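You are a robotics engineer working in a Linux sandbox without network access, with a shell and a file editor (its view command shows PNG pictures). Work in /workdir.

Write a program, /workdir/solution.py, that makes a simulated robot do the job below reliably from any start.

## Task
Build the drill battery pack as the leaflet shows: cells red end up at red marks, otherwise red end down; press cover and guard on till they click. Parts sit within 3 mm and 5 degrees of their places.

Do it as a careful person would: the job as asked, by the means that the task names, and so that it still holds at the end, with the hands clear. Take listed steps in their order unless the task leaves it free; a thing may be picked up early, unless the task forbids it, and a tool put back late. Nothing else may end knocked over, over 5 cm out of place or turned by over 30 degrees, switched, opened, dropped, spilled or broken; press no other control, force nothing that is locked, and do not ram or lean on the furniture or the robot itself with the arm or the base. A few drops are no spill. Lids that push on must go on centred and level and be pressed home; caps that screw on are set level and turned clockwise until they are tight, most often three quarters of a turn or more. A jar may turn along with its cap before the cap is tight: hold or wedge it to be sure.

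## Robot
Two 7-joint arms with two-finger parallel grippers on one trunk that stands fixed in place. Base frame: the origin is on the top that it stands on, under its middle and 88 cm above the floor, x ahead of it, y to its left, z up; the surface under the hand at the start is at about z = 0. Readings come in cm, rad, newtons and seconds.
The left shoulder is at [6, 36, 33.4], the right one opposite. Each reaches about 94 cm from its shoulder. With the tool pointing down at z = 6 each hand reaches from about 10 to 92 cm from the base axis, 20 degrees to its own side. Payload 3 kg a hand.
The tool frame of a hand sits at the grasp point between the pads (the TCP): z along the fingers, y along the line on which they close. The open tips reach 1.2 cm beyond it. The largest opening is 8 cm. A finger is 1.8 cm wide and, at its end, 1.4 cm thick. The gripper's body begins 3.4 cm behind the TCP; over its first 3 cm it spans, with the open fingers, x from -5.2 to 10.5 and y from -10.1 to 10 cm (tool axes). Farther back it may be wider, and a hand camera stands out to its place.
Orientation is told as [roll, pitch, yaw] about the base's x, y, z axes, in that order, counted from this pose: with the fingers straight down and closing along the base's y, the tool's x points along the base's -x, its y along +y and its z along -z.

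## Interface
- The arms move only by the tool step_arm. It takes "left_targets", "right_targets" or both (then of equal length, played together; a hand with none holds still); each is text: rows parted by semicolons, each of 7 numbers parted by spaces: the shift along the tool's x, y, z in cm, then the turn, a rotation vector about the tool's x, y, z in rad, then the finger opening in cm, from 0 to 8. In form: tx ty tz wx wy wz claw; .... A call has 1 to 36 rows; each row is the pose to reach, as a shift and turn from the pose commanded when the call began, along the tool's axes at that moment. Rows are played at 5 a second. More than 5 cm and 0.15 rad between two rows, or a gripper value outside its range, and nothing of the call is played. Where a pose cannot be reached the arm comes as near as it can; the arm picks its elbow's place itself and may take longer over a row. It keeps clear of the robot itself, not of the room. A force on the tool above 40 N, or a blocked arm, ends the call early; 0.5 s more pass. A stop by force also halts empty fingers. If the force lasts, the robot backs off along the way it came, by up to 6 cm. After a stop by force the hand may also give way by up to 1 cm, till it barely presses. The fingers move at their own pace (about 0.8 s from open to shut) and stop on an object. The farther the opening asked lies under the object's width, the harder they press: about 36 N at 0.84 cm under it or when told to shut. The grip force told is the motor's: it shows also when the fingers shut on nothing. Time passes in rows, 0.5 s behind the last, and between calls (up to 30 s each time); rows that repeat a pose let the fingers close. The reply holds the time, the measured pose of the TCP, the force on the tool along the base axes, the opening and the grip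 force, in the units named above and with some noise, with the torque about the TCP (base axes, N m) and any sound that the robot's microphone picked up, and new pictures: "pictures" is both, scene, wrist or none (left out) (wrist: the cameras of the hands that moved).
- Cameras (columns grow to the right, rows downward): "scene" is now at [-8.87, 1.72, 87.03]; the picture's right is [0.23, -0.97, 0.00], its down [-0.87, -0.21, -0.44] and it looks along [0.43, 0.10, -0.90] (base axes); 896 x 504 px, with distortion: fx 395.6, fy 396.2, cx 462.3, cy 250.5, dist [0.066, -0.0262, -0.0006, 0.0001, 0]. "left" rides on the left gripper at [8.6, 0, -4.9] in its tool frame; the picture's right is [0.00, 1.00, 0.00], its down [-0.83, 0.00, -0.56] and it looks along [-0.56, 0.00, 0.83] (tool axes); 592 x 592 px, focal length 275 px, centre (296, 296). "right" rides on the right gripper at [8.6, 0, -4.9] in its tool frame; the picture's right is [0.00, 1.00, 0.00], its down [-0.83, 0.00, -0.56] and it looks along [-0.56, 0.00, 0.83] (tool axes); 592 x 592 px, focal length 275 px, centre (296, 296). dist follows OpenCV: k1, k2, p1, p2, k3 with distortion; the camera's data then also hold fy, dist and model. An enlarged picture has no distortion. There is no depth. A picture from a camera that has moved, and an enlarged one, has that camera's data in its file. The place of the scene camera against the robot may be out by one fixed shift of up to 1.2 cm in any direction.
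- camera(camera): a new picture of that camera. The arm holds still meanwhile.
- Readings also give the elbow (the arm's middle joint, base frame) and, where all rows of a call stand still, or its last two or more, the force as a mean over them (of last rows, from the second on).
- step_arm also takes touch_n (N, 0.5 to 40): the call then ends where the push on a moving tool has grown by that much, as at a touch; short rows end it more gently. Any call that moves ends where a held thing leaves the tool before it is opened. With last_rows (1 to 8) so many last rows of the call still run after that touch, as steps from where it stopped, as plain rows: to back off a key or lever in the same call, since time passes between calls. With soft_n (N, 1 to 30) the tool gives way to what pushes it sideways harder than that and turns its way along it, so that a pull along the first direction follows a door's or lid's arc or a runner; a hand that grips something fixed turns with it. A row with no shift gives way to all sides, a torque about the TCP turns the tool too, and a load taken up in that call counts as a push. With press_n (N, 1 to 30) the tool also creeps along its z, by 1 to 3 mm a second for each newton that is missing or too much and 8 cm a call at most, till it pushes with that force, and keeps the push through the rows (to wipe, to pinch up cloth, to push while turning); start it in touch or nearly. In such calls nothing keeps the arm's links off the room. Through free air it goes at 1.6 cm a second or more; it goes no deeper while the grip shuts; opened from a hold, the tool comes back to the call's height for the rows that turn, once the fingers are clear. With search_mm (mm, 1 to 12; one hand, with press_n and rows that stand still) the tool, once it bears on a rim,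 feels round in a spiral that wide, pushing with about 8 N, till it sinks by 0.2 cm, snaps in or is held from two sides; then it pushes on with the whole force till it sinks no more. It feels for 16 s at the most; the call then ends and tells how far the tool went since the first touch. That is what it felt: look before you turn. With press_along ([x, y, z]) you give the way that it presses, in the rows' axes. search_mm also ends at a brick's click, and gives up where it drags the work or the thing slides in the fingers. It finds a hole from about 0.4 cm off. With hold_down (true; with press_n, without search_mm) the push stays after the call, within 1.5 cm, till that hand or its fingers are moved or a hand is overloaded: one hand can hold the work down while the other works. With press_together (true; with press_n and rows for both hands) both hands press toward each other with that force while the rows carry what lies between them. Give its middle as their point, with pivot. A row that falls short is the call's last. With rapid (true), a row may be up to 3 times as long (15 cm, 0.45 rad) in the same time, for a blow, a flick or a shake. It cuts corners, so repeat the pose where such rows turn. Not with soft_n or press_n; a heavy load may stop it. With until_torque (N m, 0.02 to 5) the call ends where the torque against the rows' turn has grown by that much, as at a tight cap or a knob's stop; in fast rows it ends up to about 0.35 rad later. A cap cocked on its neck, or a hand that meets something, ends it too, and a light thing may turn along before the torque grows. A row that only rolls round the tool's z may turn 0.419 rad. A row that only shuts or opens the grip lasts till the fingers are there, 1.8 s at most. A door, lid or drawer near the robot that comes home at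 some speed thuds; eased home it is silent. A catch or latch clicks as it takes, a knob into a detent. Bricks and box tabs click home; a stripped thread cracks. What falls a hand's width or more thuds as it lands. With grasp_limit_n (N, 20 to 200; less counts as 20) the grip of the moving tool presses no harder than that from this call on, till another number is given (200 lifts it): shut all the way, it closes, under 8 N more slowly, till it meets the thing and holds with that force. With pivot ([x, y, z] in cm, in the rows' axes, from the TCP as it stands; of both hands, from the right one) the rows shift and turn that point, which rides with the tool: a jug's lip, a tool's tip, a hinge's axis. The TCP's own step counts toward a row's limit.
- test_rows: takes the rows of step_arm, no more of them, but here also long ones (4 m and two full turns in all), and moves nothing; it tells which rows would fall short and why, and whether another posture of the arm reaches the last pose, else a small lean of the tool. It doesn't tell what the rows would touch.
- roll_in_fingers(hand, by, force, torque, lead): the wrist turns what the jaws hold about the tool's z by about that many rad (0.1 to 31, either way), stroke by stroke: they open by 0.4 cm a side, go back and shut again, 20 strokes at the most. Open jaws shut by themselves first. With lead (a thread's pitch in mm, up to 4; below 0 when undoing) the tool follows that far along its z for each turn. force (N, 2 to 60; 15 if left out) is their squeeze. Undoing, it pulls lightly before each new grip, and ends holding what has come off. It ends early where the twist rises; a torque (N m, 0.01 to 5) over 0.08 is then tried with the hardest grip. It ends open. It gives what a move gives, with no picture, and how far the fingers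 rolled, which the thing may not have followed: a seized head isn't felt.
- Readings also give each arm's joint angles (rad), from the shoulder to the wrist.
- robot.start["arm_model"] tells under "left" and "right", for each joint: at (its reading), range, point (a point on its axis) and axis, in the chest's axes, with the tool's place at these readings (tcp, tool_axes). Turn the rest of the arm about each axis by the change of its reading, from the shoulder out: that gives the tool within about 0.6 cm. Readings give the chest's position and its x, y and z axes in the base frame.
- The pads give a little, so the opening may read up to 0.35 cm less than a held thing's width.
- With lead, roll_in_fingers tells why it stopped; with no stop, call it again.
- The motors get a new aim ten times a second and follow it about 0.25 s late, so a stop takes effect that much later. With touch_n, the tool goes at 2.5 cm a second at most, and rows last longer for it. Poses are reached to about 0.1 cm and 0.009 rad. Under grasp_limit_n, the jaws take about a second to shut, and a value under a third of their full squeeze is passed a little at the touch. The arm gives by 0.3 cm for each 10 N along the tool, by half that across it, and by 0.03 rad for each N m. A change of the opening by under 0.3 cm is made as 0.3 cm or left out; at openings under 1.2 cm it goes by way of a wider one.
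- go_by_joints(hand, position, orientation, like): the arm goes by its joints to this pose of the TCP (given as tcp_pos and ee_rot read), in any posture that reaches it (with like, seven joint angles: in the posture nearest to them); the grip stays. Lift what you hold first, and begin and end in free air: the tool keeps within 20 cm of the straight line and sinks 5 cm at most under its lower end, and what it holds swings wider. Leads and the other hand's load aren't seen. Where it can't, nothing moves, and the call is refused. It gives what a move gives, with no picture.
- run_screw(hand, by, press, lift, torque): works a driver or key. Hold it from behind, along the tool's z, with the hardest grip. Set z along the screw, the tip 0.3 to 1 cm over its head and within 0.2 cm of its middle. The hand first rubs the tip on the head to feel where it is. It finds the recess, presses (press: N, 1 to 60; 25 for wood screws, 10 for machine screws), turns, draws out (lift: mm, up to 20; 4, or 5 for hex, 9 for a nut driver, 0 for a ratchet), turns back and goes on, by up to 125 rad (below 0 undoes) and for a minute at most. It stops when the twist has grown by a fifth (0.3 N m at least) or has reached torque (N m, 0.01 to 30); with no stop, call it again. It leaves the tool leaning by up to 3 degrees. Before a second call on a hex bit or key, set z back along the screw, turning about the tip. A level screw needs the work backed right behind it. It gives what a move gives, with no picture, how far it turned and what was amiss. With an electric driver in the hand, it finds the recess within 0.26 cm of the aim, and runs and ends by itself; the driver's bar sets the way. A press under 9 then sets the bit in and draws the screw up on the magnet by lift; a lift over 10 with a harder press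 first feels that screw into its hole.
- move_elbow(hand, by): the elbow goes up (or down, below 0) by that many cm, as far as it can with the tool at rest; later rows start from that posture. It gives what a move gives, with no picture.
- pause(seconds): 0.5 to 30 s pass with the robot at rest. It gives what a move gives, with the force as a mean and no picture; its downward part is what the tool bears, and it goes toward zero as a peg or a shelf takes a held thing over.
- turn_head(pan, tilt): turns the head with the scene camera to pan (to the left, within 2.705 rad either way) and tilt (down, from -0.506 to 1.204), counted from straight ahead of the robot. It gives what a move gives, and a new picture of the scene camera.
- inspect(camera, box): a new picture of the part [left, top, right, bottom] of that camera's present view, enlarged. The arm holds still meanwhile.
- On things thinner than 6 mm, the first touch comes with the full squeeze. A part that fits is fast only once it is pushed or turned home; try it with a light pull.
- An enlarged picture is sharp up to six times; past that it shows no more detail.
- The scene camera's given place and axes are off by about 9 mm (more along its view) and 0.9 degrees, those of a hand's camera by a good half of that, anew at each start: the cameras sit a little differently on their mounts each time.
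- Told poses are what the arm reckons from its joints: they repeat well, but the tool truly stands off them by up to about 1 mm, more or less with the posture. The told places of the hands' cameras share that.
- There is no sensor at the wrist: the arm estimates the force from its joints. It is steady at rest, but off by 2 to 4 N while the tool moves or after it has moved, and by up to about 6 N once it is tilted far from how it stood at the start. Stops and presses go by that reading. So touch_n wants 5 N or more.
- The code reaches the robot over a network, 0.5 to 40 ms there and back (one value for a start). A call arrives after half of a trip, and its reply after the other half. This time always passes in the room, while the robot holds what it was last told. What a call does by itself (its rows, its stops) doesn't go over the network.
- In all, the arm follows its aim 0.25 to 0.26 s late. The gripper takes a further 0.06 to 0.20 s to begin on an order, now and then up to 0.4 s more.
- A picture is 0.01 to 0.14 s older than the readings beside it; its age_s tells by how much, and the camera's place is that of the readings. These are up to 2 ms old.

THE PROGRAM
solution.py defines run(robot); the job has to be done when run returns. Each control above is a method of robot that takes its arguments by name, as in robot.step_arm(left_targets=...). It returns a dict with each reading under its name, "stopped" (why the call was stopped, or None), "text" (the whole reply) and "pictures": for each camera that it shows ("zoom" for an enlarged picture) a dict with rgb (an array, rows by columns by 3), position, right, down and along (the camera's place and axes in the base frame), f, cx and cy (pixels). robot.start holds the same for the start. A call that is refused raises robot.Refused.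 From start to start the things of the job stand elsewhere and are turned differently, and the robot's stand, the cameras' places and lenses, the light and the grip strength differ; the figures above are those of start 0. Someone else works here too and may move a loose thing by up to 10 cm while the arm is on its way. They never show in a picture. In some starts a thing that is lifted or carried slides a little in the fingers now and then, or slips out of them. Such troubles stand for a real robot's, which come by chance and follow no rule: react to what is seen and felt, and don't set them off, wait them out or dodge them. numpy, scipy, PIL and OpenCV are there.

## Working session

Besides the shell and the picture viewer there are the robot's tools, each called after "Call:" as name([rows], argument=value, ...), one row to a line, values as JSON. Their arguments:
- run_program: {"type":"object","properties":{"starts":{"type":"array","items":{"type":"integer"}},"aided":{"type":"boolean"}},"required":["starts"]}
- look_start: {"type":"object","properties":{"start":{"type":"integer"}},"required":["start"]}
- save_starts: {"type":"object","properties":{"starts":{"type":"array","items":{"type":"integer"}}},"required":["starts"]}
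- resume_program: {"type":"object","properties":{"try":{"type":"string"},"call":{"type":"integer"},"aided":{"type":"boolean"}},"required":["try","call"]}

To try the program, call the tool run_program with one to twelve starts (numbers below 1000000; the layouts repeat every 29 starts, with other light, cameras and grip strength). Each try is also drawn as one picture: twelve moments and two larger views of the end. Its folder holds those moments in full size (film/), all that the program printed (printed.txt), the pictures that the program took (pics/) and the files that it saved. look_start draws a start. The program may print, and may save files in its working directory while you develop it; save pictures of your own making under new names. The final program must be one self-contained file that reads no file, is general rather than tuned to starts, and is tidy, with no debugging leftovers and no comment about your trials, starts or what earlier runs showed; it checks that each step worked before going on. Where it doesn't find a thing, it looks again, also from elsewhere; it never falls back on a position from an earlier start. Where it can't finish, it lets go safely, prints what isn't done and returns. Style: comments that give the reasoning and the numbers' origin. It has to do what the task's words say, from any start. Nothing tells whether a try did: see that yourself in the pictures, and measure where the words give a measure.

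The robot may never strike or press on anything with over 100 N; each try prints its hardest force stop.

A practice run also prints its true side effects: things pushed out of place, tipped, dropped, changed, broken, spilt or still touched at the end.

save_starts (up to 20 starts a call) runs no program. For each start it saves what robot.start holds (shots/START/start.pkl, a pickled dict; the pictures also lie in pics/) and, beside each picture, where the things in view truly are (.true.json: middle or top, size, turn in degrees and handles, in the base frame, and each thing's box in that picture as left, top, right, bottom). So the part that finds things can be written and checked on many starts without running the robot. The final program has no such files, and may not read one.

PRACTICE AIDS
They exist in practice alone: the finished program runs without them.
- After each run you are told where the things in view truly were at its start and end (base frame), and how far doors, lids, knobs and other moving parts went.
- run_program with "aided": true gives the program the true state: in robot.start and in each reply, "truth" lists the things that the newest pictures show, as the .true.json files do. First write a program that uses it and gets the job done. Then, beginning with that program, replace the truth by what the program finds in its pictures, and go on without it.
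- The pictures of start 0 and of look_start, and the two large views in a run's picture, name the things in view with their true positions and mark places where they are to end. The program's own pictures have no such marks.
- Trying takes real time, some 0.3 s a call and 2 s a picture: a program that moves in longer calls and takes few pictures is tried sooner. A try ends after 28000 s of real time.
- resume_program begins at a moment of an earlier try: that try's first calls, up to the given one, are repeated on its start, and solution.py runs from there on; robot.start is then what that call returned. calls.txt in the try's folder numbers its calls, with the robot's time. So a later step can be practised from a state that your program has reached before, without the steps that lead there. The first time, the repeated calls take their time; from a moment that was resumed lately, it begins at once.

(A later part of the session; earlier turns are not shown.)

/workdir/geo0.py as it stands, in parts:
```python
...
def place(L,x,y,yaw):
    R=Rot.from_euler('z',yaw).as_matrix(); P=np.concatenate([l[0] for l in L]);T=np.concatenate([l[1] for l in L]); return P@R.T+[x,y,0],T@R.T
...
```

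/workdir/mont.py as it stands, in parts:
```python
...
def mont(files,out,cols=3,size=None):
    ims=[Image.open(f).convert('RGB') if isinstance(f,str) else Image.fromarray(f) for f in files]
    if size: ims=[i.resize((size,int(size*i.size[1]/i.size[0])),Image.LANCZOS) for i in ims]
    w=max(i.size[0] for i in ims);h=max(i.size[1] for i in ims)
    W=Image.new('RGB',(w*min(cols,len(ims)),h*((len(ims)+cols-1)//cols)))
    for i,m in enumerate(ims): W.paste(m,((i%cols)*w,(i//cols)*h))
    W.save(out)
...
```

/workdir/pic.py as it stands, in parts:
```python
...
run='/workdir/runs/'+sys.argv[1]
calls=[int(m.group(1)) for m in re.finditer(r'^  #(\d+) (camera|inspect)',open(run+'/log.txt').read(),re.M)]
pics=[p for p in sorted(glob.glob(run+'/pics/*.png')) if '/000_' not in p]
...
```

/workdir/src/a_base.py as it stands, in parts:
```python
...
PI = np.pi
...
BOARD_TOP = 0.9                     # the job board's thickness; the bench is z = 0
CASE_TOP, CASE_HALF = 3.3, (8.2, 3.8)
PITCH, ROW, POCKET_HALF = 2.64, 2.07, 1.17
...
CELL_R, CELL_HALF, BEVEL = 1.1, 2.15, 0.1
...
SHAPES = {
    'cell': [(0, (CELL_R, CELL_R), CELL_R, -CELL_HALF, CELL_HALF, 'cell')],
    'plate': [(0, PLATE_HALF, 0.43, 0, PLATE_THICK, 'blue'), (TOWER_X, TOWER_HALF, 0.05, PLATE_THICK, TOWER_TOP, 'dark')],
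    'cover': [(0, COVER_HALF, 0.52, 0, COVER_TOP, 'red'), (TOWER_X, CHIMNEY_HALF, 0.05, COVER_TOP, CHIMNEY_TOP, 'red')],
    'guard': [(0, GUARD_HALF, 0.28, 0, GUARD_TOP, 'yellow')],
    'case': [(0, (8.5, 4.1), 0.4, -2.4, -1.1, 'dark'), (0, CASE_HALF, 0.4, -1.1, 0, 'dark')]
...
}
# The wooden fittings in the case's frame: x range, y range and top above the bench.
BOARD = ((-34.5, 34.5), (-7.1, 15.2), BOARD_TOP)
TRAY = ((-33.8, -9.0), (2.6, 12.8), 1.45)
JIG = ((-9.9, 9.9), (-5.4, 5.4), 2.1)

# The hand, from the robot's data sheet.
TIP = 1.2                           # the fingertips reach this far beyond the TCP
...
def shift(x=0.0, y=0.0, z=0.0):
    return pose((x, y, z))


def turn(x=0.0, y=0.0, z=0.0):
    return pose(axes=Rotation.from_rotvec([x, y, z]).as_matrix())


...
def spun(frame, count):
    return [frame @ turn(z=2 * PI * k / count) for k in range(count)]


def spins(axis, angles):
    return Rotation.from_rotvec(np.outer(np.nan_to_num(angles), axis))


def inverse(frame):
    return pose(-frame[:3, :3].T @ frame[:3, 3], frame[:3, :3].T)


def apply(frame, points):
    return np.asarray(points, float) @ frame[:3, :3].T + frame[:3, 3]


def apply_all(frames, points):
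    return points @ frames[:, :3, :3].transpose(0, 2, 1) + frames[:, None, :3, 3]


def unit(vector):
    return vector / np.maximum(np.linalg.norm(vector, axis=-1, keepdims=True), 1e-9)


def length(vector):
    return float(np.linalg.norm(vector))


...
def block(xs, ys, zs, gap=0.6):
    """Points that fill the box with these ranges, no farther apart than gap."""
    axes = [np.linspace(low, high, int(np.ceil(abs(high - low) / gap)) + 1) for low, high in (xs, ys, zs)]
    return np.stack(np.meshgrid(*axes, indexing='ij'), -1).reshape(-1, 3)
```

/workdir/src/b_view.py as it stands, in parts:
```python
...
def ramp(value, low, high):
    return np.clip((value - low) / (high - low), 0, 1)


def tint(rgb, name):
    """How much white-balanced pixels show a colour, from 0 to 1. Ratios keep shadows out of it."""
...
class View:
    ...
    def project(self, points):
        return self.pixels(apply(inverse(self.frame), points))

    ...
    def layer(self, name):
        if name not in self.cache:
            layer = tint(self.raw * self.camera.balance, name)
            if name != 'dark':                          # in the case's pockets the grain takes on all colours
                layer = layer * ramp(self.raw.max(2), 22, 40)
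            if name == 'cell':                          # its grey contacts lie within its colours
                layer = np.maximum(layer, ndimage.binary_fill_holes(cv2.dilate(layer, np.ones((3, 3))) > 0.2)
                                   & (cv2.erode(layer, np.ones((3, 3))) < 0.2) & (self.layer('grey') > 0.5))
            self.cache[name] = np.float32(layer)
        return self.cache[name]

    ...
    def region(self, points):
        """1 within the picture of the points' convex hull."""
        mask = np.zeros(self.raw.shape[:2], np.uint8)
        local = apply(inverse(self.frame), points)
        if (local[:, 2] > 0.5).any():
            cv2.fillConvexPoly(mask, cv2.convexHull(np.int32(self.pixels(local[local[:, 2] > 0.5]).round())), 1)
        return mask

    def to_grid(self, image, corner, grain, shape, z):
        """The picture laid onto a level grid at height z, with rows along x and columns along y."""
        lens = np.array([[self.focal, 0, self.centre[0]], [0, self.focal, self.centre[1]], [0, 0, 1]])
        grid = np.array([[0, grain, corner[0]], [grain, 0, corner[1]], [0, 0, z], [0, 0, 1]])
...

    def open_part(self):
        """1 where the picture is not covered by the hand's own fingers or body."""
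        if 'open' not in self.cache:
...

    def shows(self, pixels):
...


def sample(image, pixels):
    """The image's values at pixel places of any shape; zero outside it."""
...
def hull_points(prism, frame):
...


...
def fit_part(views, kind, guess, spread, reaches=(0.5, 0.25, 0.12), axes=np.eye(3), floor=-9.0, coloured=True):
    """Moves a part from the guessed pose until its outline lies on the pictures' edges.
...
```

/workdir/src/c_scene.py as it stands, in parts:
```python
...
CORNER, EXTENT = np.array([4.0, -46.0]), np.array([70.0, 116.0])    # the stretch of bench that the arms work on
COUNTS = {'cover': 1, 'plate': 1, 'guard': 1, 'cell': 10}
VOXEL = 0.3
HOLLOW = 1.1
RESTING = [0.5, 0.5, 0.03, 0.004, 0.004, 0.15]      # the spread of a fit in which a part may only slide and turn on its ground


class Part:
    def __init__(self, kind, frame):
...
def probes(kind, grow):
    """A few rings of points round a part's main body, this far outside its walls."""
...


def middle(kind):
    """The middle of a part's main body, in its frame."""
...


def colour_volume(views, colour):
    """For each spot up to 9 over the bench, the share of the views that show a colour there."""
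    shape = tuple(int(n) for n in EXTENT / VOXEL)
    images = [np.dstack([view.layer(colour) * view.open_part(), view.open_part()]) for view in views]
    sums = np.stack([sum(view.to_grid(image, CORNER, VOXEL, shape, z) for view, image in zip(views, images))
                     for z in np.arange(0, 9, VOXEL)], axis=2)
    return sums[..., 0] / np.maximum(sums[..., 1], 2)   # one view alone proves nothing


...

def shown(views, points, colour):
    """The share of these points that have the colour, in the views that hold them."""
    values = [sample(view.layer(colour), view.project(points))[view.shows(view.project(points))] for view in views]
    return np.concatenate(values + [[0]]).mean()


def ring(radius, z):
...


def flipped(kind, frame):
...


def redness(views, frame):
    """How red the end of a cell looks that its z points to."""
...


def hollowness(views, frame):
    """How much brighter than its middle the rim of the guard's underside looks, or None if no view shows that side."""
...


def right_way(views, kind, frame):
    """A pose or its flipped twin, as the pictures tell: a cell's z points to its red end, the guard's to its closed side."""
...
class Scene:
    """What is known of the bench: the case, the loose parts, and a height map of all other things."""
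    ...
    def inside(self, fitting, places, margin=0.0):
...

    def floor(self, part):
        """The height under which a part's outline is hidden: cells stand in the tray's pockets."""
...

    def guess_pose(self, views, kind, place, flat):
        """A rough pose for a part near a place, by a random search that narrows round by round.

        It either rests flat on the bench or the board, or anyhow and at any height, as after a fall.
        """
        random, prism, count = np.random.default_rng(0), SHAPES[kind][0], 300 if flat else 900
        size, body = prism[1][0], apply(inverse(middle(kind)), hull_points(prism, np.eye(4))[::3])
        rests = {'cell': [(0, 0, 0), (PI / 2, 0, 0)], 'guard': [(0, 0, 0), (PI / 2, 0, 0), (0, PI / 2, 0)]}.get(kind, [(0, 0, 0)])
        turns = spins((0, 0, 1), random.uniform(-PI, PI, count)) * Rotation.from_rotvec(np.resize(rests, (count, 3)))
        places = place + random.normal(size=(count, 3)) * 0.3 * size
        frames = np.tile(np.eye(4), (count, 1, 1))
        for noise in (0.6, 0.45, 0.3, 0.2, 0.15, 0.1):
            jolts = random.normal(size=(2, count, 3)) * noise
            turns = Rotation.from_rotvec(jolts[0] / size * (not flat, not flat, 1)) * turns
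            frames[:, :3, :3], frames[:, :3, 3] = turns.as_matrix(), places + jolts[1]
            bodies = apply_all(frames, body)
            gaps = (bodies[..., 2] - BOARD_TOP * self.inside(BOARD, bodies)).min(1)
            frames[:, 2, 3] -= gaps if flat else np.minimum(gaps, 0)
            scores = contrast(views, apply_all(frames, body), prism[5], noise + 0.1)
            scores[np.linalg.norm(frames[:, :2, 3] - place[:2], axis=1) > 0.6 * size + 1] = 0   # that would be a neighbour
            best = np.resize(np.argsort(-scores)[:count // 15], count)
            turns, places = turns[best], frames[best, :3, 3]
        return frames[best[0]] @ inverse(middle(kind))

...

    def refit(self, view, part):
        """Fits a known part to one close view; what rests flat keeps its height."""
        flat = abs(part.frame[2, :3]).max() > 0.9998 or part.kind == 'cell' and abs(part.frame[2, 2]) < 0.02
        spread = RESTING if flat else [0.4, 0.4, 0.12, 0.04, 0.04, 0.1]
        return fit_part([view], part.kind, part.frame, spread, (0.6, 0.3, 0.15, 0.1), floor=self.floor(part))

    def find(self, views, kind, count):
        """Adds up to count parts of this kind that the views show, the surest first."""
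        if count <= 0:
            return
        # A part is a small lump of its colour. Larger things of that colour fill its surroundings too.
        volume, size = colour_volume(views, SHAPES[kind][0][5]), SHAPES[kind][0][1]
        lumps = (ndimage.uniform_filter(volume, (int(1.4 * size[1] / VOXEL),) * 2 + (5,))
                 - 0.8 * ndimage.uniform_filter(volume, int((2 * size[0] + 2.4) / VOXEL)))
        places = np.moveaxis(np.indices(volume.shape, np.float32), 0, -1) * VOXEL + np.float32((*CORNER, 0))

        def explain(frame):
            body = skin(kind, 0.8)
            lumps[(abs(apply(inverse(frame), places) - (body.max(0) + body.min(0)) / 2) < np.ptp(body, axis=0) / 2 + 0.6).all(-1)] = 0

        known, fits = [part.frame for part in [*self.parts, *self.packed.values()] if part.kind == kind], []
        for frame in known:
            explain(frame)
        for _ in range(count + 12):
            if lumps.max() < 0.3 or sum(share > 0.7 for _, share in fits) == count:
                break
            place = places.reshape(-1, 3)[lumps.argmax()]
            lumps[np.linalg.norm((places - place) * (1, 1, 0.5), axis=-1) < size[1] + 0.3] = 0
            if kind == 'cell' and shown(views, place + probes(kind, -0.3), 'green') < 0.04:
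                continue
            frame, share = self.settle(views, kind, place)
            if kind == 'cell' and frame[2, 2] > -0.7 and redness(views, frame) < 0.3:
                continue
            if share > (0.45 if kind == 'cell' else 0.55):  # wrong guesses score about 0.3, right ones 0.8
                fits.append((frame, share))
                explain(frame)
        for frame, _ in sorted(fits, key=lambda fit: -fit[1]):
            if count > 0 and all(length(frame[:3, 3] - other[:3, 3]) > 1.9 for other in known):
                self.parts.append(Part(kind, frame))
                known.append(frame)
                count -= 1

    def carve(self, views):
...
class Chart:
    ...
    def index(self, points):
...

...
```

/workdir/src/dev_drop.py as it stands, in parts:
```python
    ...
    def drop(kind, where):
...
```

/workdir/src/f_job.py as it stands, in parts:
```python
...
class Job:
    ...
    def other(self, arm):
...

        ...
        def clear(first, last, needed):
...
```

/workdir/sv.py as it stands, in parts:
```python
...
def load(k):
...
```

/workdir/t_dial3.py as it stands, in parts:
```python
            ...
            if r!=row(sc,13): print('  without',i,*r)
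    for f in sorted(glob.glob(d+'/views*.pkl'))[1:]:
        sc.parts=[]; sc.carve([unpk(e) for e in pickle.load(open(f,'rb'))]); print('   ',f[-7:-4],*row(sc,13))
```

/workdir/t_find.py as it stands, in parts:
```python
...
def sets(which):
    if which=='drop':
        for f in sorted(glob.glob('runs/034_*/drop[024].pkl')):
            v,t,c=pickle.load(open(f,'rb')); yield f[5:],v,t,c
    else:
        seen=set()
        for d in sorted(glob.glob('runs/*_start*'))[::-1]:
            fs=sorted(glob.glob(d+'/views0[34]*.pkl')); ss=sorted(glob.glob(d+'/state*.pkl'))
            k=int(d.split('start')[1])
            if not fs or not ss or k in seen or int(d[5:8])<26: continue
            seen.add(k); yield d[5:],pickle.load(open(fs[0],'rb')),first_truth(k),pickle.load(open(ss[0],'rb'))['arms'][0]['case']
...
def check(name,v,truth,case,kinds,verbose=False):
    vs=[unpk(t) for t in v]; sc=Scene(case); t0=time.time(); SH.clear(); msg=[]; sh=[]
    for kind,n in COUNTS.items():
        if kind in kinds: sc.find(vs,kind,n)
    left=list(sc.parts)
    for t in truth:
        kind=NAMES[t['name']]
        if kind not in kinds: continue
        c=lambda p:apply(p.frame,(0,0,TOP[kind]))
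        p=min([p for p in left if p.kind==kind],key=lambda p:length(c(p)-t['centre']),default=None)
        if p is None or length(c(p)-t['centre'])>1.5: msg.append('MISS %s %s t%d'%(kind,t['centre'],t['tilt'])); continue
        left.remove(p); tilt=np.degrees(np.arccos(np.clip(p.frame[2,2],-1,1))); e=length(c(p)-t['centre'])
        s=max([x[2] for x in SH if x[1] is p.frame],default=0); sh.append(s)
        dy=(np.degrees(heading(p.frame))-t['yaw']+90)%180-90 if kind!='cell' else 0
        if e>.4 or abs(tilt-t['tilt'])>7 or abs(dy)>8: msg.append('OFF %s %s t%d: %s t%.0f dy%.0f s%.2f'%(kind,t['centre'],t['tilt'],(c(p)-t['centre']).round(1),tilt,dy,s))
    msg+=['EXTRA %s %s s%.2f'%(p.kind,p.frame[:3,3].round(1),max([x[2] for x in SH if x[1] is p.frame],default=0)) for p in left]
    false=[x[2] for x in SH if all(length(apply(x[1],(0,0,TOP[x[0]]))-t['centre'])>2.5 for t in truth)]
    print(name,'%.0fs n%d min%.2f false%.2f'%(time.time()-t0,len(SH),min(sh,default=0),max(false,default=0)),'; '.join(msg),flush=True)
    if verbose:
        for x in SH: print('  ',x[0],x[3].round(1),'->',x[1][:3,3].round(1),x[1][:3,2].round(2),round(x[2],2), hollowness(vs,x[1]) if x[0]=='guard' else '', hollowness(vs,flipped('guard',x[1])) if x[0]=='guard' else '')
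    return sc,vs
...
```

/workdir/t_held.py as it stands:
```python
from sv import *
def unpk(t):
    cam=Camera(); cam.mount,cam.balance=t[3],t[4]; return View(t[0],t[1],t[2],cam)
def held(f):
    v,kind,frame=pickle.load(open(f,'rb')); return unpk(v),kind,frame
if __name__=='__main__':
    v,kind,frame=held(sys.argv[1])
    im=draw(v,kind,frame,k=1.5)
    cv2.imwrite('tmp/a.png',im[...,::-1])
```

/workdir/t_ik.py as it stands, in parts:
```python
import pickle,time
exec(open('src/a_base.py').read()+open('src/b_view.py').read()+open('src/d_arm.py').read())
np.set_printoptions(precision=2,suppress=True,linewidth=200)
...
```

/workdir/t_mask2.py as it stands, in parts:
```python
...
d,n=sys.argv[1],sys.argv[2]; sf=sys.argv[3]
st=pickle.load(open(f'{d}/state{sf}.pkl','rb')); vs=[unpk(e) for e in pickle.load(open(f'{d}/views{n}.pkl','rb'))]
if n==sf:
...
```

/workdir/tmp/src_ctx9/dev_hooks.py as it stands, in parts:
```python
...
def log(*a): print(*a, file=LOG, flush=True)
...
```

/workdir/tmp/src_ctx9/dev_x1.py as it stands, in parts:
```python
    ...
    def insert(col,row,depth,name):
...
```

View /workdir/tmp/a.png

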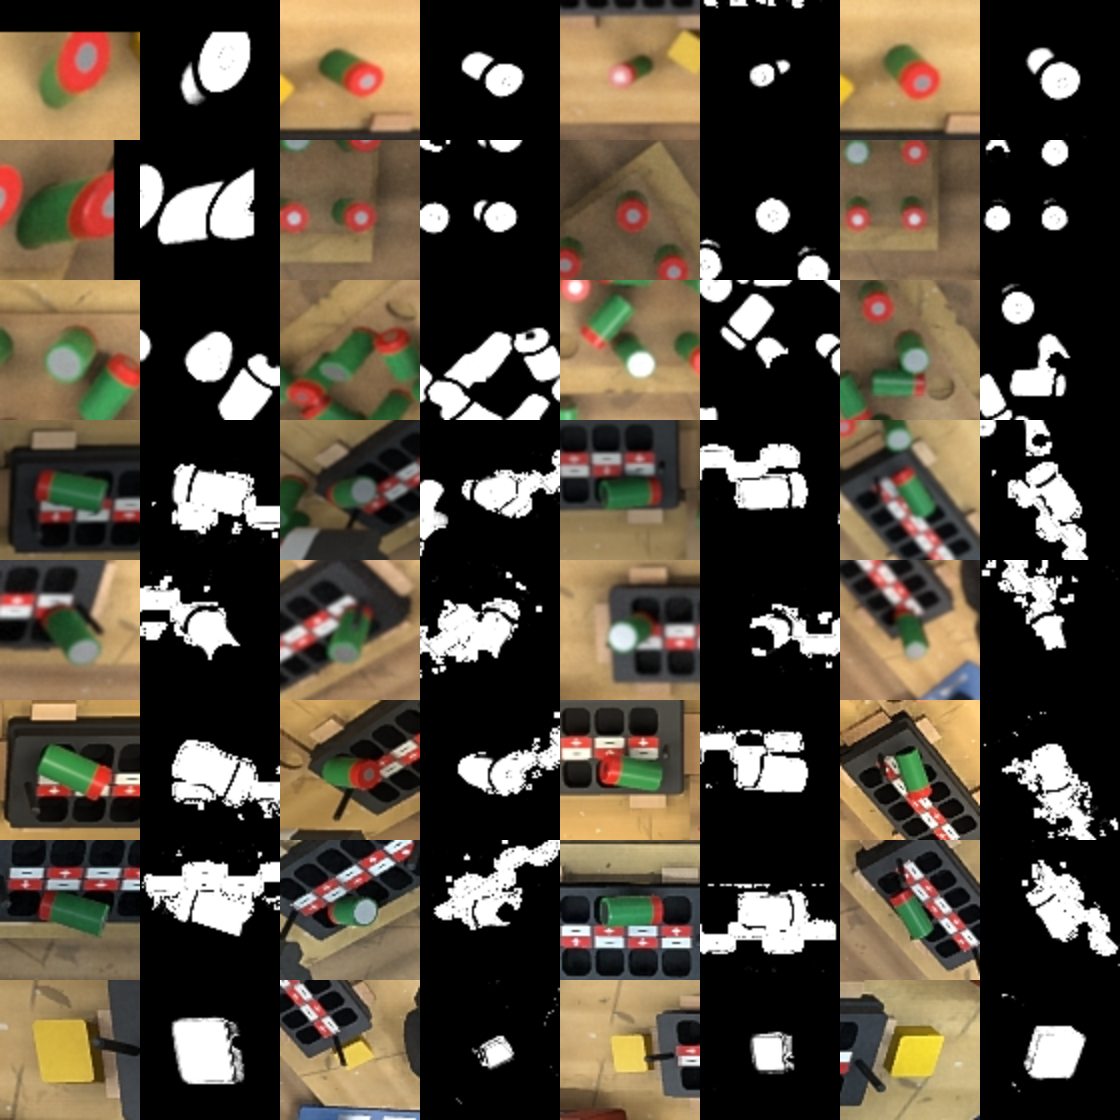

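```bash
cd /workdir && python - <<'E'
s=open('src/b_view.py').read()
a=s.index("            layer = tint(self.raw * self.camera.balance, name)"); b=s.index("            self.cache[name] = np.float32(layer)")
s=s[:a]+'''            layer = tint(self.raw * self.camera.balance, name)
            if name != 'dark':                          # in the case's pockets the grain takes on all colours
                layer = layer * ramp(self.raw.max(2), 22, 40)
            if name == 'cell':                          # its grey contacts lie next to its colours
                near = cv2.dilate(cv2.blur(layer, (3, 3)), np.ones((21, 21))) > 0.7
                layer = np.maximum(layer, near * self.layer('grey') * (1 - self.layer('dark')))
'''+s[b:]
open('src/b_view.py','w').write(s)
s=open('src/c_scene.py').read()
a=s.index('def colour_volume('); b=s.index('def shown(views')
s=s[:a]+'''def colour_volume(views, masks):
    """For each spot up to 9 over the bench, the share of the views whose masks hold it."""
    shape = tuple(int(n) for n in EXTENT / VOXEL)
    images = [np.dstack([masks[view] * view.open_part(), view.open_part()]) for view in views]
    sums = np.stack([sum(view.to_grid(image, CORNER, VOXEL, shape, z) for view, image in zip(views, images))
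                     for z in np.arange(0, 9, VOXEL)], axis=2)
    return sums[..., 0] / np.maximum(sums[..., 1], 2)   # one view alone proves nothing


def contrast(masks, bodies, width):
    """For a batch of convex point sets, how much more of the views' masks lies this far inside their silhouettes than outside."""
    ways, total = np.array([way[:2, 0] for way in spun(np.eye(4), 12)]).T, 0
    for view, mask in masks.items():
        spots = view.project(bodies)
        corners = np.take_along_axis(spots, (spots @ ways).argmax(1)[..., None], 1)
        outline = np.concatenate([corners, (corners + np.roll(corners, 1, 1)) / 2], 1)
        out = unit(outline - outline.mean(1, keepdims=True)) * width * view.focal / length(view.frame[:3, 3] - bodies[0, 0])
        total += (sample(mask, outline - out) - 0.7 * sample(mask, outline + out)).mean(1)
    return total


'''+s[b:]
s=s.replace("def colour_volume(views, masks):","def colour_volume(masks):").replace("""[np.dstack([masks[view] * view.open_part(), view.open_part()]) for view in views]""","""{view: np.dstack([mask * view.open_part(), view.open_part()]) for view, mask in masks.items()}""").replace("for view, image in zip(views, images))\n                     for z in np.arange(0, 9","for view, image in images.items())\n                     for z in np.arange(0, 9")
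a=s.index('    def guess_pose(self'); b=s.index('    def refit(self')
s=s[:a]+'''    def guess_pose(self, masks, kind, place, rest):
        """A rough pose for a part near a place, by a random search that narrows round by round.

        It rests flat on the bench or the board in the given way, or with no rest given, anyhow and at any height.
        """
        random, prism, count = np.random.default_rng(0), SHAPES[kind][0], 200 if rest else 1000
        size, body = prism[1][0], apply(inverse(middle(kind)), hull_points(prism, np.eye(4))[::3])
        turns = spins((0, 0, 1), random.uniform(-PI, PI, count)) * Rotation.from_rotvec(np.resize(rest or RESTS[kind], (count, 3)))
        places = place + random.normal(size=(count, 3)) * 0.3 * size
        frames = np.tile(np.eye(4), (count, 1, 1))
        for noise in (0.6, 0.45, 0.3, 0.2, 0.15, 0.1):
            jolts = random.normal(size=(2, count, 3)) * noise
            turns = Rotation.from_rotvec(jolts[0] / size * (not rest, not rest, 1)) * turns
            frames[:, :3, :3], frames[:, :3, 3] = turns.as_matrix(), places + jolts[1]
            bodies = apply_all(frames, body)
            gaps = (bodies[..., 2] - BOARD_TOP * self.inside(BOARD, bodies)).min(1)
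            frames[:, 2, 3] -= gaps if rest else np.minimum(gaps, 0)
            scores = contrast(masks, apply_all(frames, body), noise + 0.1)
            scores[np.linalg.norm(frames[:, :2, 3] - place[:2], axis=1) > 0.6 * size + 1] = 0   # that would be a neighbour
            best = np.resize(np.argsort(-scores)[:count // 15], count)
            turns, places = turns[best], frames[best, :3, 3]
        return frames[best[0]] @ inverse(middle(kind))

    def settle(self, masks, kind, place):
        """Fits a part near a place. Returns the pose and the share of its outline that was found.

        A guess may be turned by a half or a quarter. Resting flat is preferred to leaning.
        """
        masks = {view: mask for view, mask in masks.items() if view.shows(view.project(place))}
        views, best = list(masks), (None, -1)
        for rest in RESTS[kind] + [None]:
            if best[1] > (0.7 if rest else 0.8):
                continue
            guess = right_way(views, kind, self.guess_pose(masks, kind, place, rest))
            for start in [guess] if kind == 'cell' else [guess, guess @ turn(z=PI / 2 if kind == 'guard' else PI)]:
                frame, share = fit_part(views, kind, start, RESTING if rest else [0.8] * 3 + [0.3] * 3,
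                                        (0.7, 0.5, 0.35, 0.2, 0.12), floor=self.floor(Part(kind, start)))
                best = max(best, (frame, share - 0.06 * (not rest)), key=lambda fit: fit[1])
        return (right_way(views, kind, best[0]), best[1]) if kind == 'guard' else best

'''+s[b:]
s=s.replace("""        volume, size = colour_volume(views, SHAPES[kind][0][5]), SHAPES[kind][0][1]
""","""        _, size, _, _, _, colour = SHAPES[kind][0]
        marks = apply(self.case, block((-7, 7), (-1.1, 1.1), (0, 0), 20))       # their red and white are no cell's
        masks = {view: np.where(view.region(marks) * (kind == 'cell'), view.layer('green'), view.layer(colour)) for view in views}
        volume = colour_volume(masks)
""")
s=s.replace("shown(views, place + probes(kind, -0.3), 'green') < 0.04","shown(views, place + probes(kind, 0) - (0, 0, 1.5), 'green') < 0.02").replace("self.settle(views, kind, place)","self.settle(masks, kind, place)")
s=s.replace("HOLLOW = 1.1\n","""HOLLOW = 1.1
# The turns with which a part can rest flat, each as well as its flipped twin.
RESTS = {'cell': [(0, 0, 0), (PI / 2, 0, 0)], 'guard': [(0, 0, 0), (PI / 2, 0, 0), (0, PI / 2, 0)],
         'plate': [(0, 0, 0)], 'cover': [(0, 0, 0)]}
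""")
open('src/c_scene.py','w').write(s)
E
export OMP_NUM_THREADS=1; (timeout 570 python t_find.py drop all > tmp/f1.txt 2>&1 &) ; timeout 570 python t_find.py first all > tmp/f2.txt 2>&1; cat tmp/f1.txt tmp/f2.txt | cut -c1-420
```

```text
034_start0/drop0.pkl 15s n24 min0.70 false0.54 
034_start0/drop2.pkl 15s n24 min0.68 false0.51 
034_start0/drop4.pkl 16s n25 min0.67 false0.49 
034_start10/drop0.pkl 16s n21 min0.66 false0.53 
034_start10/drop2.pkl 15s n24 min0.69 false0.64 
034_start10/drop4.pkl 15s n23 min0.67 false0.60 OFF cell [34.2, 15.9, 3.6] t180: [-0.   0.  -0.5] t180 dy0 s0.84
034_start16/drop0.pkl 13s n22 min0.55 false0.55 
034_start16/drop2.pkl 18s n22 min0.55 false0.48 
034_start16/drop4.pkl 19s n22 min0.62 false0.44 
034_start17/drop0.pkl 20s n22 min0.62 false0.54 
034_start17/drop2.pkl 18s n21 min0.71 false0.51 MISS cell [71.3, 28.5, 1.1] t90; EXTRA cell [63.6 41.9  2.2] s0.51
034_start17/drop4.pkl 20s n26 min0.64 false0.52 MISS cell [71.3, 28.5, 1.1] t90; EXTRA cell [63.2 41.7  2.8] s0.50
034_start4/drop0.pkl 22s n23 min0.61 false0.50 
034_start4/drop2.pkl 20s n23 min0.70 false0.52 MISS cell [27.0, 7.3, 5.5] t180; EXTRA cell [63.6 42.1  2.5] s0.48
034_start4/drop4.pkl 25s n31 min0.70 false0.56 MISS cell [27.0, 7.3, 5.5] t180; EXTRA cell [62.  40.1  1.8] s0.56
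034_start7/drop0.pkl 14s n22 min0.51 false0.51 
034_start7/drop2.pkl 19s n23 min0.61 false0.47 
034_start7/drop4.pkl 23s n23 min0.62 false0.56 
034_start8/drop0.pkl 14s n13 min0.73 false0.00 
034_start8/drop2.pkl 12s n13 min0.74 false0.00 
034_start8/drop4.pkl 16s n14 min0.73 false0.24 
034_start9/drop0.pkl 21s n20 min0.67 false0.47 
034_start9/drop2.pkl 19s n15 min0.71 false0.42 
034_start9/drop4.pkl 16s n16 min0.71 false0.52 
034_start9 20s n23 min0.67 false0.38 
034_start8 13s n14 min0.70 false0.26 
034_start7 17s n18 min0.53 false0.43 
034_start4 20s n18 min0.57 false0.40 
034_start17 20s n24 min0.70 false0.48 
034_start16 16s n18 min0.62 false0.41 
034_start10 18s n14 min0.71 false0.12 
034_start0 19s n14 min0.77 false0.17 
033_start202 25s n23 min0.64 false0.39 
033_start201 19s n18 min0.70 false0.43 
033_start200 26s n23 min0.63 false0.42 
033_start194 23s n19 min0.70 false0.51 
033_start193 17s n24 min0.65 false0.52 
033_start188 19s n15 min0.76 false0.21 
033_start187 25s n21 min0.65 false0.48 
033_start182 18s n14 min0.75 false0.14 OFF guard [27.7, -3.7, 1.7] t0: [0.1 0.1 0.2] t14 dy-1 s0.82
033_start177 20s n15 min0.71 false0.28 
033_start176 24s n20 min0.68 false0.39 
033_start175 20s n17 min0.70 false0.59 
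033_start174 18s n18 min0.67 false0.48 
029_start173 30s n23 min0.61 false0.37 
029_start172 18s n14 min0.73 false0.23 
029_start171 24s n20 min0.63 false0.42 
029_start167 24s n22 min0.67 false0.42 
029_start165 16s n13 min0.75 false0.00 
029_start159 30s n28 min0.60 false0.41 
029_start158 16s n19 min0.70 false0.46 
```

```bash
cd /workdir && python - <<'E'
s=open('src/a_base.py').read()
s=s.replace("JIG = ((-9.9, 9.9), (-5.4, 5.4), 2.1)\n","JIG = ((-9.9, 9.9), (-5.4, 5.4), 2.1)\nCASE = ((-8.2, 8.2), (-3.8, 3.8), CASE_TOP)\n").replace("# The wooden fittings in the case's frame","# The fittings in the case's frame")
open('src/a_base.py','w').write(s)
s=open('src/c_scene.py').read()
s=s.replace("""            gaps = (bodies[..., 2] - BOARD_TOP * self.inside(BOARD, bodies)).min(1)
""","""            gaps = (bodies[..., 2] - np.max([ground[2] * self.inside(ground, bodies, -0.3) for ground in grounds], 0)).min(1)
""")
s=s.replace("""        frames = np.tile(np.eye(4), (count, 1, 1))
        for noise in (0.6""","""        frames = np.tile(np.eye(4), (count, 1, 1))
        # Standing or leaning, a cell may be down in a pocket.
        grounds = [BOARD] + [CASE] * bool(rest) + [TRAY] * bool(rest and (kind != 'cell' or any(rest)))
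        for noise in (0.6""")
s=s.replace("It rests flat on the bench or the board in the given way,","It rests flat in the given way,")
s=s.replace("""        views, best = list(masks), (None, -1)
        for rest in RESTS[kind] + [None]:
            if best[1] > (0.7 if rest else 0.8):
                continue
""","""        views, best = list(masks), (None, -1)
        for rest in RESTS[kind] + [None]:
            if best[1] > (0.7 if rest else 0.78):
                continue
            needed = best[1] + 0.1 * (not rest)
""")
s=s.replace("""                best = max(best, (frame, share - 0.06 * (not rest)), key=lambda fit: fit[1])
""","""                if share > max(needed, best[1]):
                    best = frame, share
""")
s=s.replace("""            if kind == 'cell' and frame[2, 2] > -0.7 and redness(views, frame) < 0.3:
                continue
""","""            if kind == 'cell' and not (redness(views, frame) > 0.3 if frame[2, 2] > -0.7 else
                                       shown(views, apply(frame, ring(0.4, -CELL_HALF)), 'grey') > 0.4):
                continue                                # it shows neither its red end nor the contact on the other
""")
open('src/c_scene.py','w').write(s)
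s=open('t_find.py').read()
s=s.replace("false=[x[2] for x in SH if all","false=[x[2] for x in SH if (x[0]!='cell' or (redness(vs,x[1])>.3 if x[1][2,2]>-.7 else shown(vs,apply(x[1],ring(.4,-CELL_HALF)),'grey')>.4)) and all")
s=s.replace("'runs/034_*/drop[024].pkl'","'runs/034_*/drop[134].pkl'")
open('t_find.py','w').write(s)
E
export OMP_NUM_THREADS=1; (timeout 570 python t_find.py drop all > tmp/f1.txt 2>&1 &) ; timeout 570 python t_find.py first all 026_,029_,034_,182,193,175 > tmp/f2.txt 2>&1; sleep 45; cat tmp/f1.txt tmp/f2.txt | cut -c1-420
```

```text
034_start0/drop1.pkl 12s n21 min0.72 false0.00 
034_start0/drop3.pkl 14s n22 min0.84 false0.00 
034_start0/drop4.pkl 20s n24 min0.73 false0.23 
034_start10/drop1.pkl 17s n23 min0.65 false0.00 
034_start10/drop3.pkl 24s n35 min0.66 false0.52 
034_start10/drop4.pkl 21s n23 min0.70 false0.00 OFF cell [34.2, 15.9, 3.6] t180: [-0.   0.  -0.5] t180 dy0 s0.84
034_start16/drop1.pkl 18s n22 min0.53 false0.00 
034_start16/drop3.pkl 15s n21 min0.55 false0.00 
034_start16/drop4.pkl 13s n22 min0.62 false0.00 
034_start17/drop1.pkl 14s n23 min0.70 false0.00 MISS cell [71.3, 28.5, 1.1] t90
034_start17/drop3.pkl 14s n23 min0.72 false0.00 MISS cell [71.3, 28.5, 1.1] t90
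034_start17/drop4.pkl 17s n24 min0.70 false0.15 MISS cell [71.3, 28.5, 1.1] t90
034_start4/drop1.pkl 16s n24 min0.63 false0.00 
034_start4/drop3.pkl 15s n24 min0.52 false0.30 
034_start4/drop4.pkl 23s n32 min0.50 false0.33 
034_start7/drop1.pkl 21s n22 min0.61 false0.00 
034_start7/drop3.pkl 17s n23 min0.62 false0.33 
034_start7/drop4.pkl 21s n23 min0.62 false0.34 
034_start8/drop1.pkl 12s n13 min0.72 false0.00 
034_start8/drop3.pkl 15s n13 min0.72 false0.00 
034_start8/drop4.pkl 15s n15 min0.73 false0.25 
034_start9/drop1.pkl 21s n24 min0.69 false0.22 
034_start9/drop3.pkl 17s n15 min0.74 false0.00 
034_start9/drop4.pkl 18s n16 min0.79 false0.13 
034_start9 19s n23 min0.67 false0.19 
034_start8 14s n14 min0.70 false0.25 
034_start7 25s n18 min0.53 false0.00 
034_start4 20s n18 min0.57 false0.00 
034_start17 24s n24 min0.70 false0.41 
034_start16 21s n18 min0.62 false0.00 
034_start10 16s n14 min0.71 false0.12 
034_start0 12s n14 min0.77 false0.17 
033_start193 17s n24 min0.65 false0.36 
033_start182 14s n14 min0.77 false0.13 
033_start175 17s n19 min0.70 false0.26 
029_start173 20s n23 min0.61 false0.00 
029_start172 14s n14 min0.73 false0.23 
029_start171 18s n20 min0.63 false0.23 
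029_start167 19s n22 min0.67 false0.00 
029_start165 14s n13 min0.75 false0.00 
029_start159 29s n25 min0.60 false0.00 
029_start158 22s n19 min0.70 false0.21 
029_start148 27s n21 min0.63 false0.00 
026_start136 29s n22 min0.68 false0.45 
026_start124 21s n13 min0.71 false0.00 
026_start119 33s n22 min0.51 false0.34 
026_start118 31s n20 min0.56 false0.00 
```

```bash
cd /workdir && python - <<'E'
s=open('src/c_scene.py').read()
s=s.replace("""            if share > (0.45 if kind == 'cell' else 0.55):  # wrong guesses score about 0.3, right ones 0.8
                fits.append((frame, share))
                explain(frame)
        for frame, _ in sorted(fits, key=lambda fit: -fit[1]):
            if count > 0 and all(length(frame[:3, 3] - other[:3, 3]) > 1.9 for other in known):
                self.parts.append(Part(kind, frame))
                known.append(frame)
                count -= 1
""","""            # Wrong guesses score about 0.3 and right ones 0.8, or less where something hides them.
            if share > (0.45 if kind == 'cell' else 0.6) and all(length(frame[:3, 3] - other[:3, 3]) > 1.9 for other in known):
                fits.append((frame, share))
                known.append(frame)
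                explain(frame)
        self.parts += [Part(kind, frame) for frame, _ in sorted(fits, key=lambda fit: -fit[1])[:count]]
""")
open('src/c_scene.py','w').write(s)
E
cat > t_find2.py <<'E'
# t_find2.py RUN... : mid-job surveys again, with the pack as the log tells
from t_find import *
import re
for run in sys.argv[1:]:
    d='runs/'+run; st=pickle.load(open(sorted(glob.glob(d+'/state*.pkl'))[0],'rb')); case=st['arms'][0]['case']
    steps=[(int(m.group(2)),m.group(1)) for m in re.finditer(r'STEP (.*) after call (\d+)',open(d+'/log.txt').read())]
    fs=sorted(glob.glob(d+'/views*.pkl'))[1:]
    for f in fs[:4]+fs[4:][-2:]:
        n=int(f[-7:-4]); done=list(dict.fromkeys(s for c,s in steps if c<n))[:-1]; sc=Scene(case)
        for s in done:
            if s[0]=='(': c,r=eval(s); sc.packed[c,r]=Part('cell',case@shift(c*PITCH,r*ROW,.15))
            else: sc.packed[s]=Part(s,case@shift(z={'plate':2.3,'cover':-1.1}[s]))
        vs=[unpk(t) for t in pickle.load(open(f,'rb'))]; SH.clear(); t0=time.time()
        for kind,k in COUNTS.items(): sc.find(vs,kind,k-sum(p.kind==kind for p in sc.packed.values()))
        print(run[4:],n,len(vs),'%.0fs'%(time.time()-t0),'miss',13-len(sc.packed)-len(sc.parts),[(p.kind[:2],*p.frame[:3,3].round(1).tolist(),round(float(p.frame[2,2]),2),round(max([x[2] for x in SH if x[1] is p.frame]),2)) for p in sc.parts if p.kind=='guard' or p.kind=='cell' and not p.upright],flush=True)
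E
cat > tmp/hol.py <<'E'
import sys; sys.path.insert(0,'/workdir')
from t_find import *
for which in ('drop','first'):
  for name,v,truth,case in sets(which):
    if which=='drop' and 'drop1' not in name or which=='first' and '033' not in name: continue
    vs=[unpk(t) for t in v]; sc=Scene(case); sc.find(vs,'guard',1); f=sc.parts[0].frame; vs=[w for w in vs if w.shows(w.project(f[:3,3]))]
    r=lambda x:x and round(float(x),2)
    print(name[4:],round(f[2,2],2),r(hollowness(vs,f)),r(hollowness(vs,flipped('guard',f))),end=' | ',flush=True)
E
export OMP_NUM_THREADS=1; (timeout 500 python tmp/hol.py > tmp/f1.txt 2>&1 &) ; timeout 570 python t_find2.py 033_start188 033_start174 033_start182 033_start200 033_start187 033_start194 033_start201 033_start177 > tmp/f2.txt 2>&1; cat tmp/f1.txt; echo; cat tmp/f2.txt | sed "s/[][(),']//g" | cut -c1-220
```

```text
start0/drop1.pkl 1.0 None 1.0 | start10/drop1.pkl 1.0 None 0.98 | start16/drop1.pkl 1.0 None 0.96 | start17/drop1.pkl -1.0 1.67 None | start4/drop1.pkl 1.0 None 0.96 | start7/drop1.pkl -1.0 1.65 None | start8/drop1.pkl 0.96 None 1.01 | start9/drop1.pkl -1.0 1.55 None | start202 0.93 None 0.98 | start201 0.93 None 0.97 | start200 1.0 None 0.99 | start194 0.97 None 0.98 | start193 1.0 None 0.97 | start188 0.91 None 0.98 | start187 1.0 None 1.0 | start182 1.0 None 0.99 | start177 0.96 None 0.98 | start176 1.0 None 0.98 | start175 1.0 None 0.99 | start174 1.0 None 1.0 | 
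start188 91 5 9s miss 0 gu 20.6 29.8 0.9 0.91 0.93 ce 46.2 42.5 1.1 -0.0 0.92 ce 36.6 27.9 2.5 0.0 0.87
start188 101 9 20s miss 0 gu 20.6 29.8 0.9 0.91 0.95 ce 46.2 42.5 1.1 -0.0 0.92 ce 36.6 27.9 2.5 0.0 0.86
start188 122 5 11s miss 0 gu 20.6 29.8 0.9 0.91 0.89 ce 46.2 42.5 1.1 0.0 0.9 ce 36.6 27.9 2.5 -0.0 0.9
start188 132 9 22s miss 0 gu 20.6 29.8 0.9 0.91 0.93 ce 46.2 42.5 1.1 0.0 0.92 ce 36.6 27.9 2.5 -0.0 0.89
start188 538 5 7s miss 0 gu 20.2 29.7 0.9 1.0 0.79 ce 36.6 27.8 2.5 -0.0 0.86
start188 548 9 9s miss 0 gu 20.2 29.7 0.9 1.0 0.83 ce 36.7 27.8 2.5 0.0 0.88
start174 239 5 8s miss 0 gu 41.8 4.7 1.0 1.0 0.88
start174 249 9 12s miss 0 gu 41.7 4.7 1.0 1.0 0.89
start182 110 5 7s miss 0 gu 27.7 -3.7 0.9 1.0 0.9 ce 46.6 36.7 1.1 0.0 0.9
start182 129 5 7s miss 0 gu 27.8 -3.7 0.9 1.0 0.86 ce 46.6 36.7 1.1 0.0 0.91
start182 139 9 9s miss 0 gu 27.8 -3.7 0.9 1.0 0.85 ce 46.5 36.7 1.1 0.0 0.93
start200 275 5 9s miss 1 gu 31.4 22.7 2.4 0.78 0.92
start200 322 5 7s miss 0 gu 58.0 12.6 9.9 -0.29 0.63
start200 332 5 5s miss 0 gu 47.4 50.8 7.3 -0.07 0.68
start200 342 9 2s miss 0 gu 31.7 23.4 1.5 1.0 0.71
start200 376 5 5s miss 0 gu 64.3 13.6 2.0 -0.31 0.77
start200 386 9 2s miss 0 gu 31.7 23.5 1.5 1.0 0.75
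start187 316 5 1s miss 0 gu 25.6 -8.6 1.0 1.0 0.93
start187 326 9 1s miss 0 gu 25.5 -8.6 1.0 1.0 0.94
start187 338 5 1s miss 0 gu 25.6 -8.6 0.9 1.0 0.93
start187 348 9 1s miss 0 gu 25.5 -8.6 0.9 1.0 0.94
start187 360 5 1s miss 0 gu 25.5 -8.6 0.9 1.0 0.89
start187 370 9 1s miss 0 gu 25.5 -8.6 0.9 1.0 0.93
start194 327 5 1s miss 0 gu 29.5 -27.3 0.0 1.0 0.84
start194 337 9 1s miss 0 gu 29.5 -27.3 0.0 1.0 0.84
start194 349 5 1s miss 0 gu 29.5 -27.3 0.0 1.0 0.84
start194 359 9 1s miss 0 gu 29.5 -27.3 0.0 1.0 0.84
start194 378 5 1s miss 0 gu 29.5 -27.3 0.0 1.0 0.85
start194 388 9 1s miss 0 gu 29.5 -27.3 0.0 1.0 0.85
start201 133 5 9s miss 0 gu 19.5 28.1 0.6 0.93 0.97
start201 143 9 16s miss 0 gu 19.5 28.1 0.6 0.93 0.97
start201 302 5 2s miss 0 gu 32.4 -8.5 0.9 1.0 0.88
start201 312 9 1s miss 0 gu 32.4 -8.5 0.9 1.0 0.9
start201 324 5 1s miss 0 gu 32.4 -8.5 0.9 1.0 0.86
start201 334 9 2s miss 0 gu 32.4 -8.5 0.9 1.0 0.9
start177 70 5 9s miss 0 gu 45.0 16.2 0.0 1.0 0.75
start177 80 9 17s miss 0 gu 45.0 16.2 0.0 1.0 0.83
start177 293 5 1s miss 0 gu 45.0 16.2 0.0 1.0 0.82
start177 303 5 1s miss 0 gu 45.0 16.2 0.0 1.0 0.85
start177 413 5 1s miss 0 gu 45.0 16.2 0.0 1.0 0.83
start177 423 9 1s miss 0 gu 45.1 16.2 0.0 1.0 0.82
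```

```bash
cd /workdir && cat > tmp/g2.py <<'E'
import sys; sys.path.insert(0,'/workdir')
from t_find import *
d='runs/033_start200'; case=pickle.load(open(sorted(glob.glob(d+'/state*.pkl'))[0],'rb'))['arms'][0]['case']
ims=[]
for n in (322,376):
    vs=[unpk(t) for t in pickle.load(open(f'{d}/views{n}.pkl','rb'))]; sc=Scene(case); SH.clear(); sc.find(vs,'guard',1)
    for x in SH:
        masks={v:v.layer('yellow') for v in vs if v.shows(v.project(x[3]))}
        print(x[3].round(1),x[1][:3,3].round(1),x[1][2,2].round(2),round(x[2],2),len(masks),(contrast(masks,hull_points(SHAPES['guard'][0],x[1])[None],.3)/len(masks)).round(2))
    for w in vs:
        a_,b_=np.int32(w.project(np.array([31.7,23.5,2.2]))); pad=lambda im:cv2.resize(cv2.copyMakeBorder(im,335,335,335,335,cv2.BORDER_CONSTANT)[b_+300:b_+370,a_+300:a_+370],None,fx=2,fy=2)
        if w.shows(np.array([a_,b_])): ims+=[pad(w.raw),pad(np.dstack([np.uint8(255*w.layer('yellow'))]*3))]
mont(ims,'tmp/a.png',8)
E
python tmp/g2.py
```

```text
[58.3  0.2  5.1] [58.3  1.3  4.7] 0.18 0.59 2 [0.52]
[58.3 10.4  6.9] [59.2  9.5  5.6] -0.27 0.54 2 [0.27]
[58.3  0.2  8.7] [59.4  0.7  1.5] 0.0 0.46 2 [0.47]
[32.5 23.6  3.3] [31.7 23.5  1.5] 1.0 0.62 5 [0.57]
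[60.4  9.2  0. ] [59.2  9.9  1.5] 0.0 0.38 2 [0.26]
[58.6 20.   6. ] [58.2 19.4  1.5] -0.0 0.39 2 [0.48]
[46.  56.6  2.1] [45.5 54.8  2.6] 0.12 0.55 2 [0.55]
[60.7  4.1  0. ] [61.   2.7  1.5] 0.0 0.42 2 [0.3]
[46.6 50.6  6.6] [47.3 50.4  7.4] 0.18 0.56 2 [0.51]
[49.6 53.9  2.4] [50.  55.7  1.7] -0.0 0.54 2 [0.42]
[58.  12.2  7.5] [58.  12.6  9.9] -0.29 0.63 2 [0.55]
[59.8 14.6  2.4] [59.3 14.7  1.7] 0.0 0.43 2 [0.38]
[59.8  7.7  1.8] [58.6  9.5  2.1] 0.26 0.43 2 [0.3]
[32.5 24.2  3. ] [31.7 23.5  1.5] 1.0 0.69 5 [0.61]
[58.9 20.   6.3] [58.2 19.5  3.8] 0.03 0.53 2 [0.53]
[60.1 15.5  6.6] [60.6 14.1  0. ] 1.0 0.36 2 [0.44]
[62.2  5.9  0. ] [60.5  4.7  1.7] 0.0 0.34 2 [0.42]
[60.1  2.6  6.6] [61.   2.5  1.7] 0.0 0.38 2 [0.45]
[46.3 58.1  0. ] [47.1 56.   1.6] 0.6 0.64 2 [0.39]
[60.7  4.1  4.8] [61.   2.4  1.7] 0.0 0.39 2 [0.47]
[58.6 15.2  8.7] [57.7 15.5  1.5] 0.0 0.29 2 [0.39]
[59.5  1.1  8.7] [60.4  1.8  1.7] 0.0 0.33 3 [0.38]
[46.6 49.7  8.7] [47.3 50.9  8. ] 0.28 0.56 2 [0.39]
[64.6 13.7  0. ] [64.3 13.6  2. ] -0.31 0.77 2 [0.25]
```

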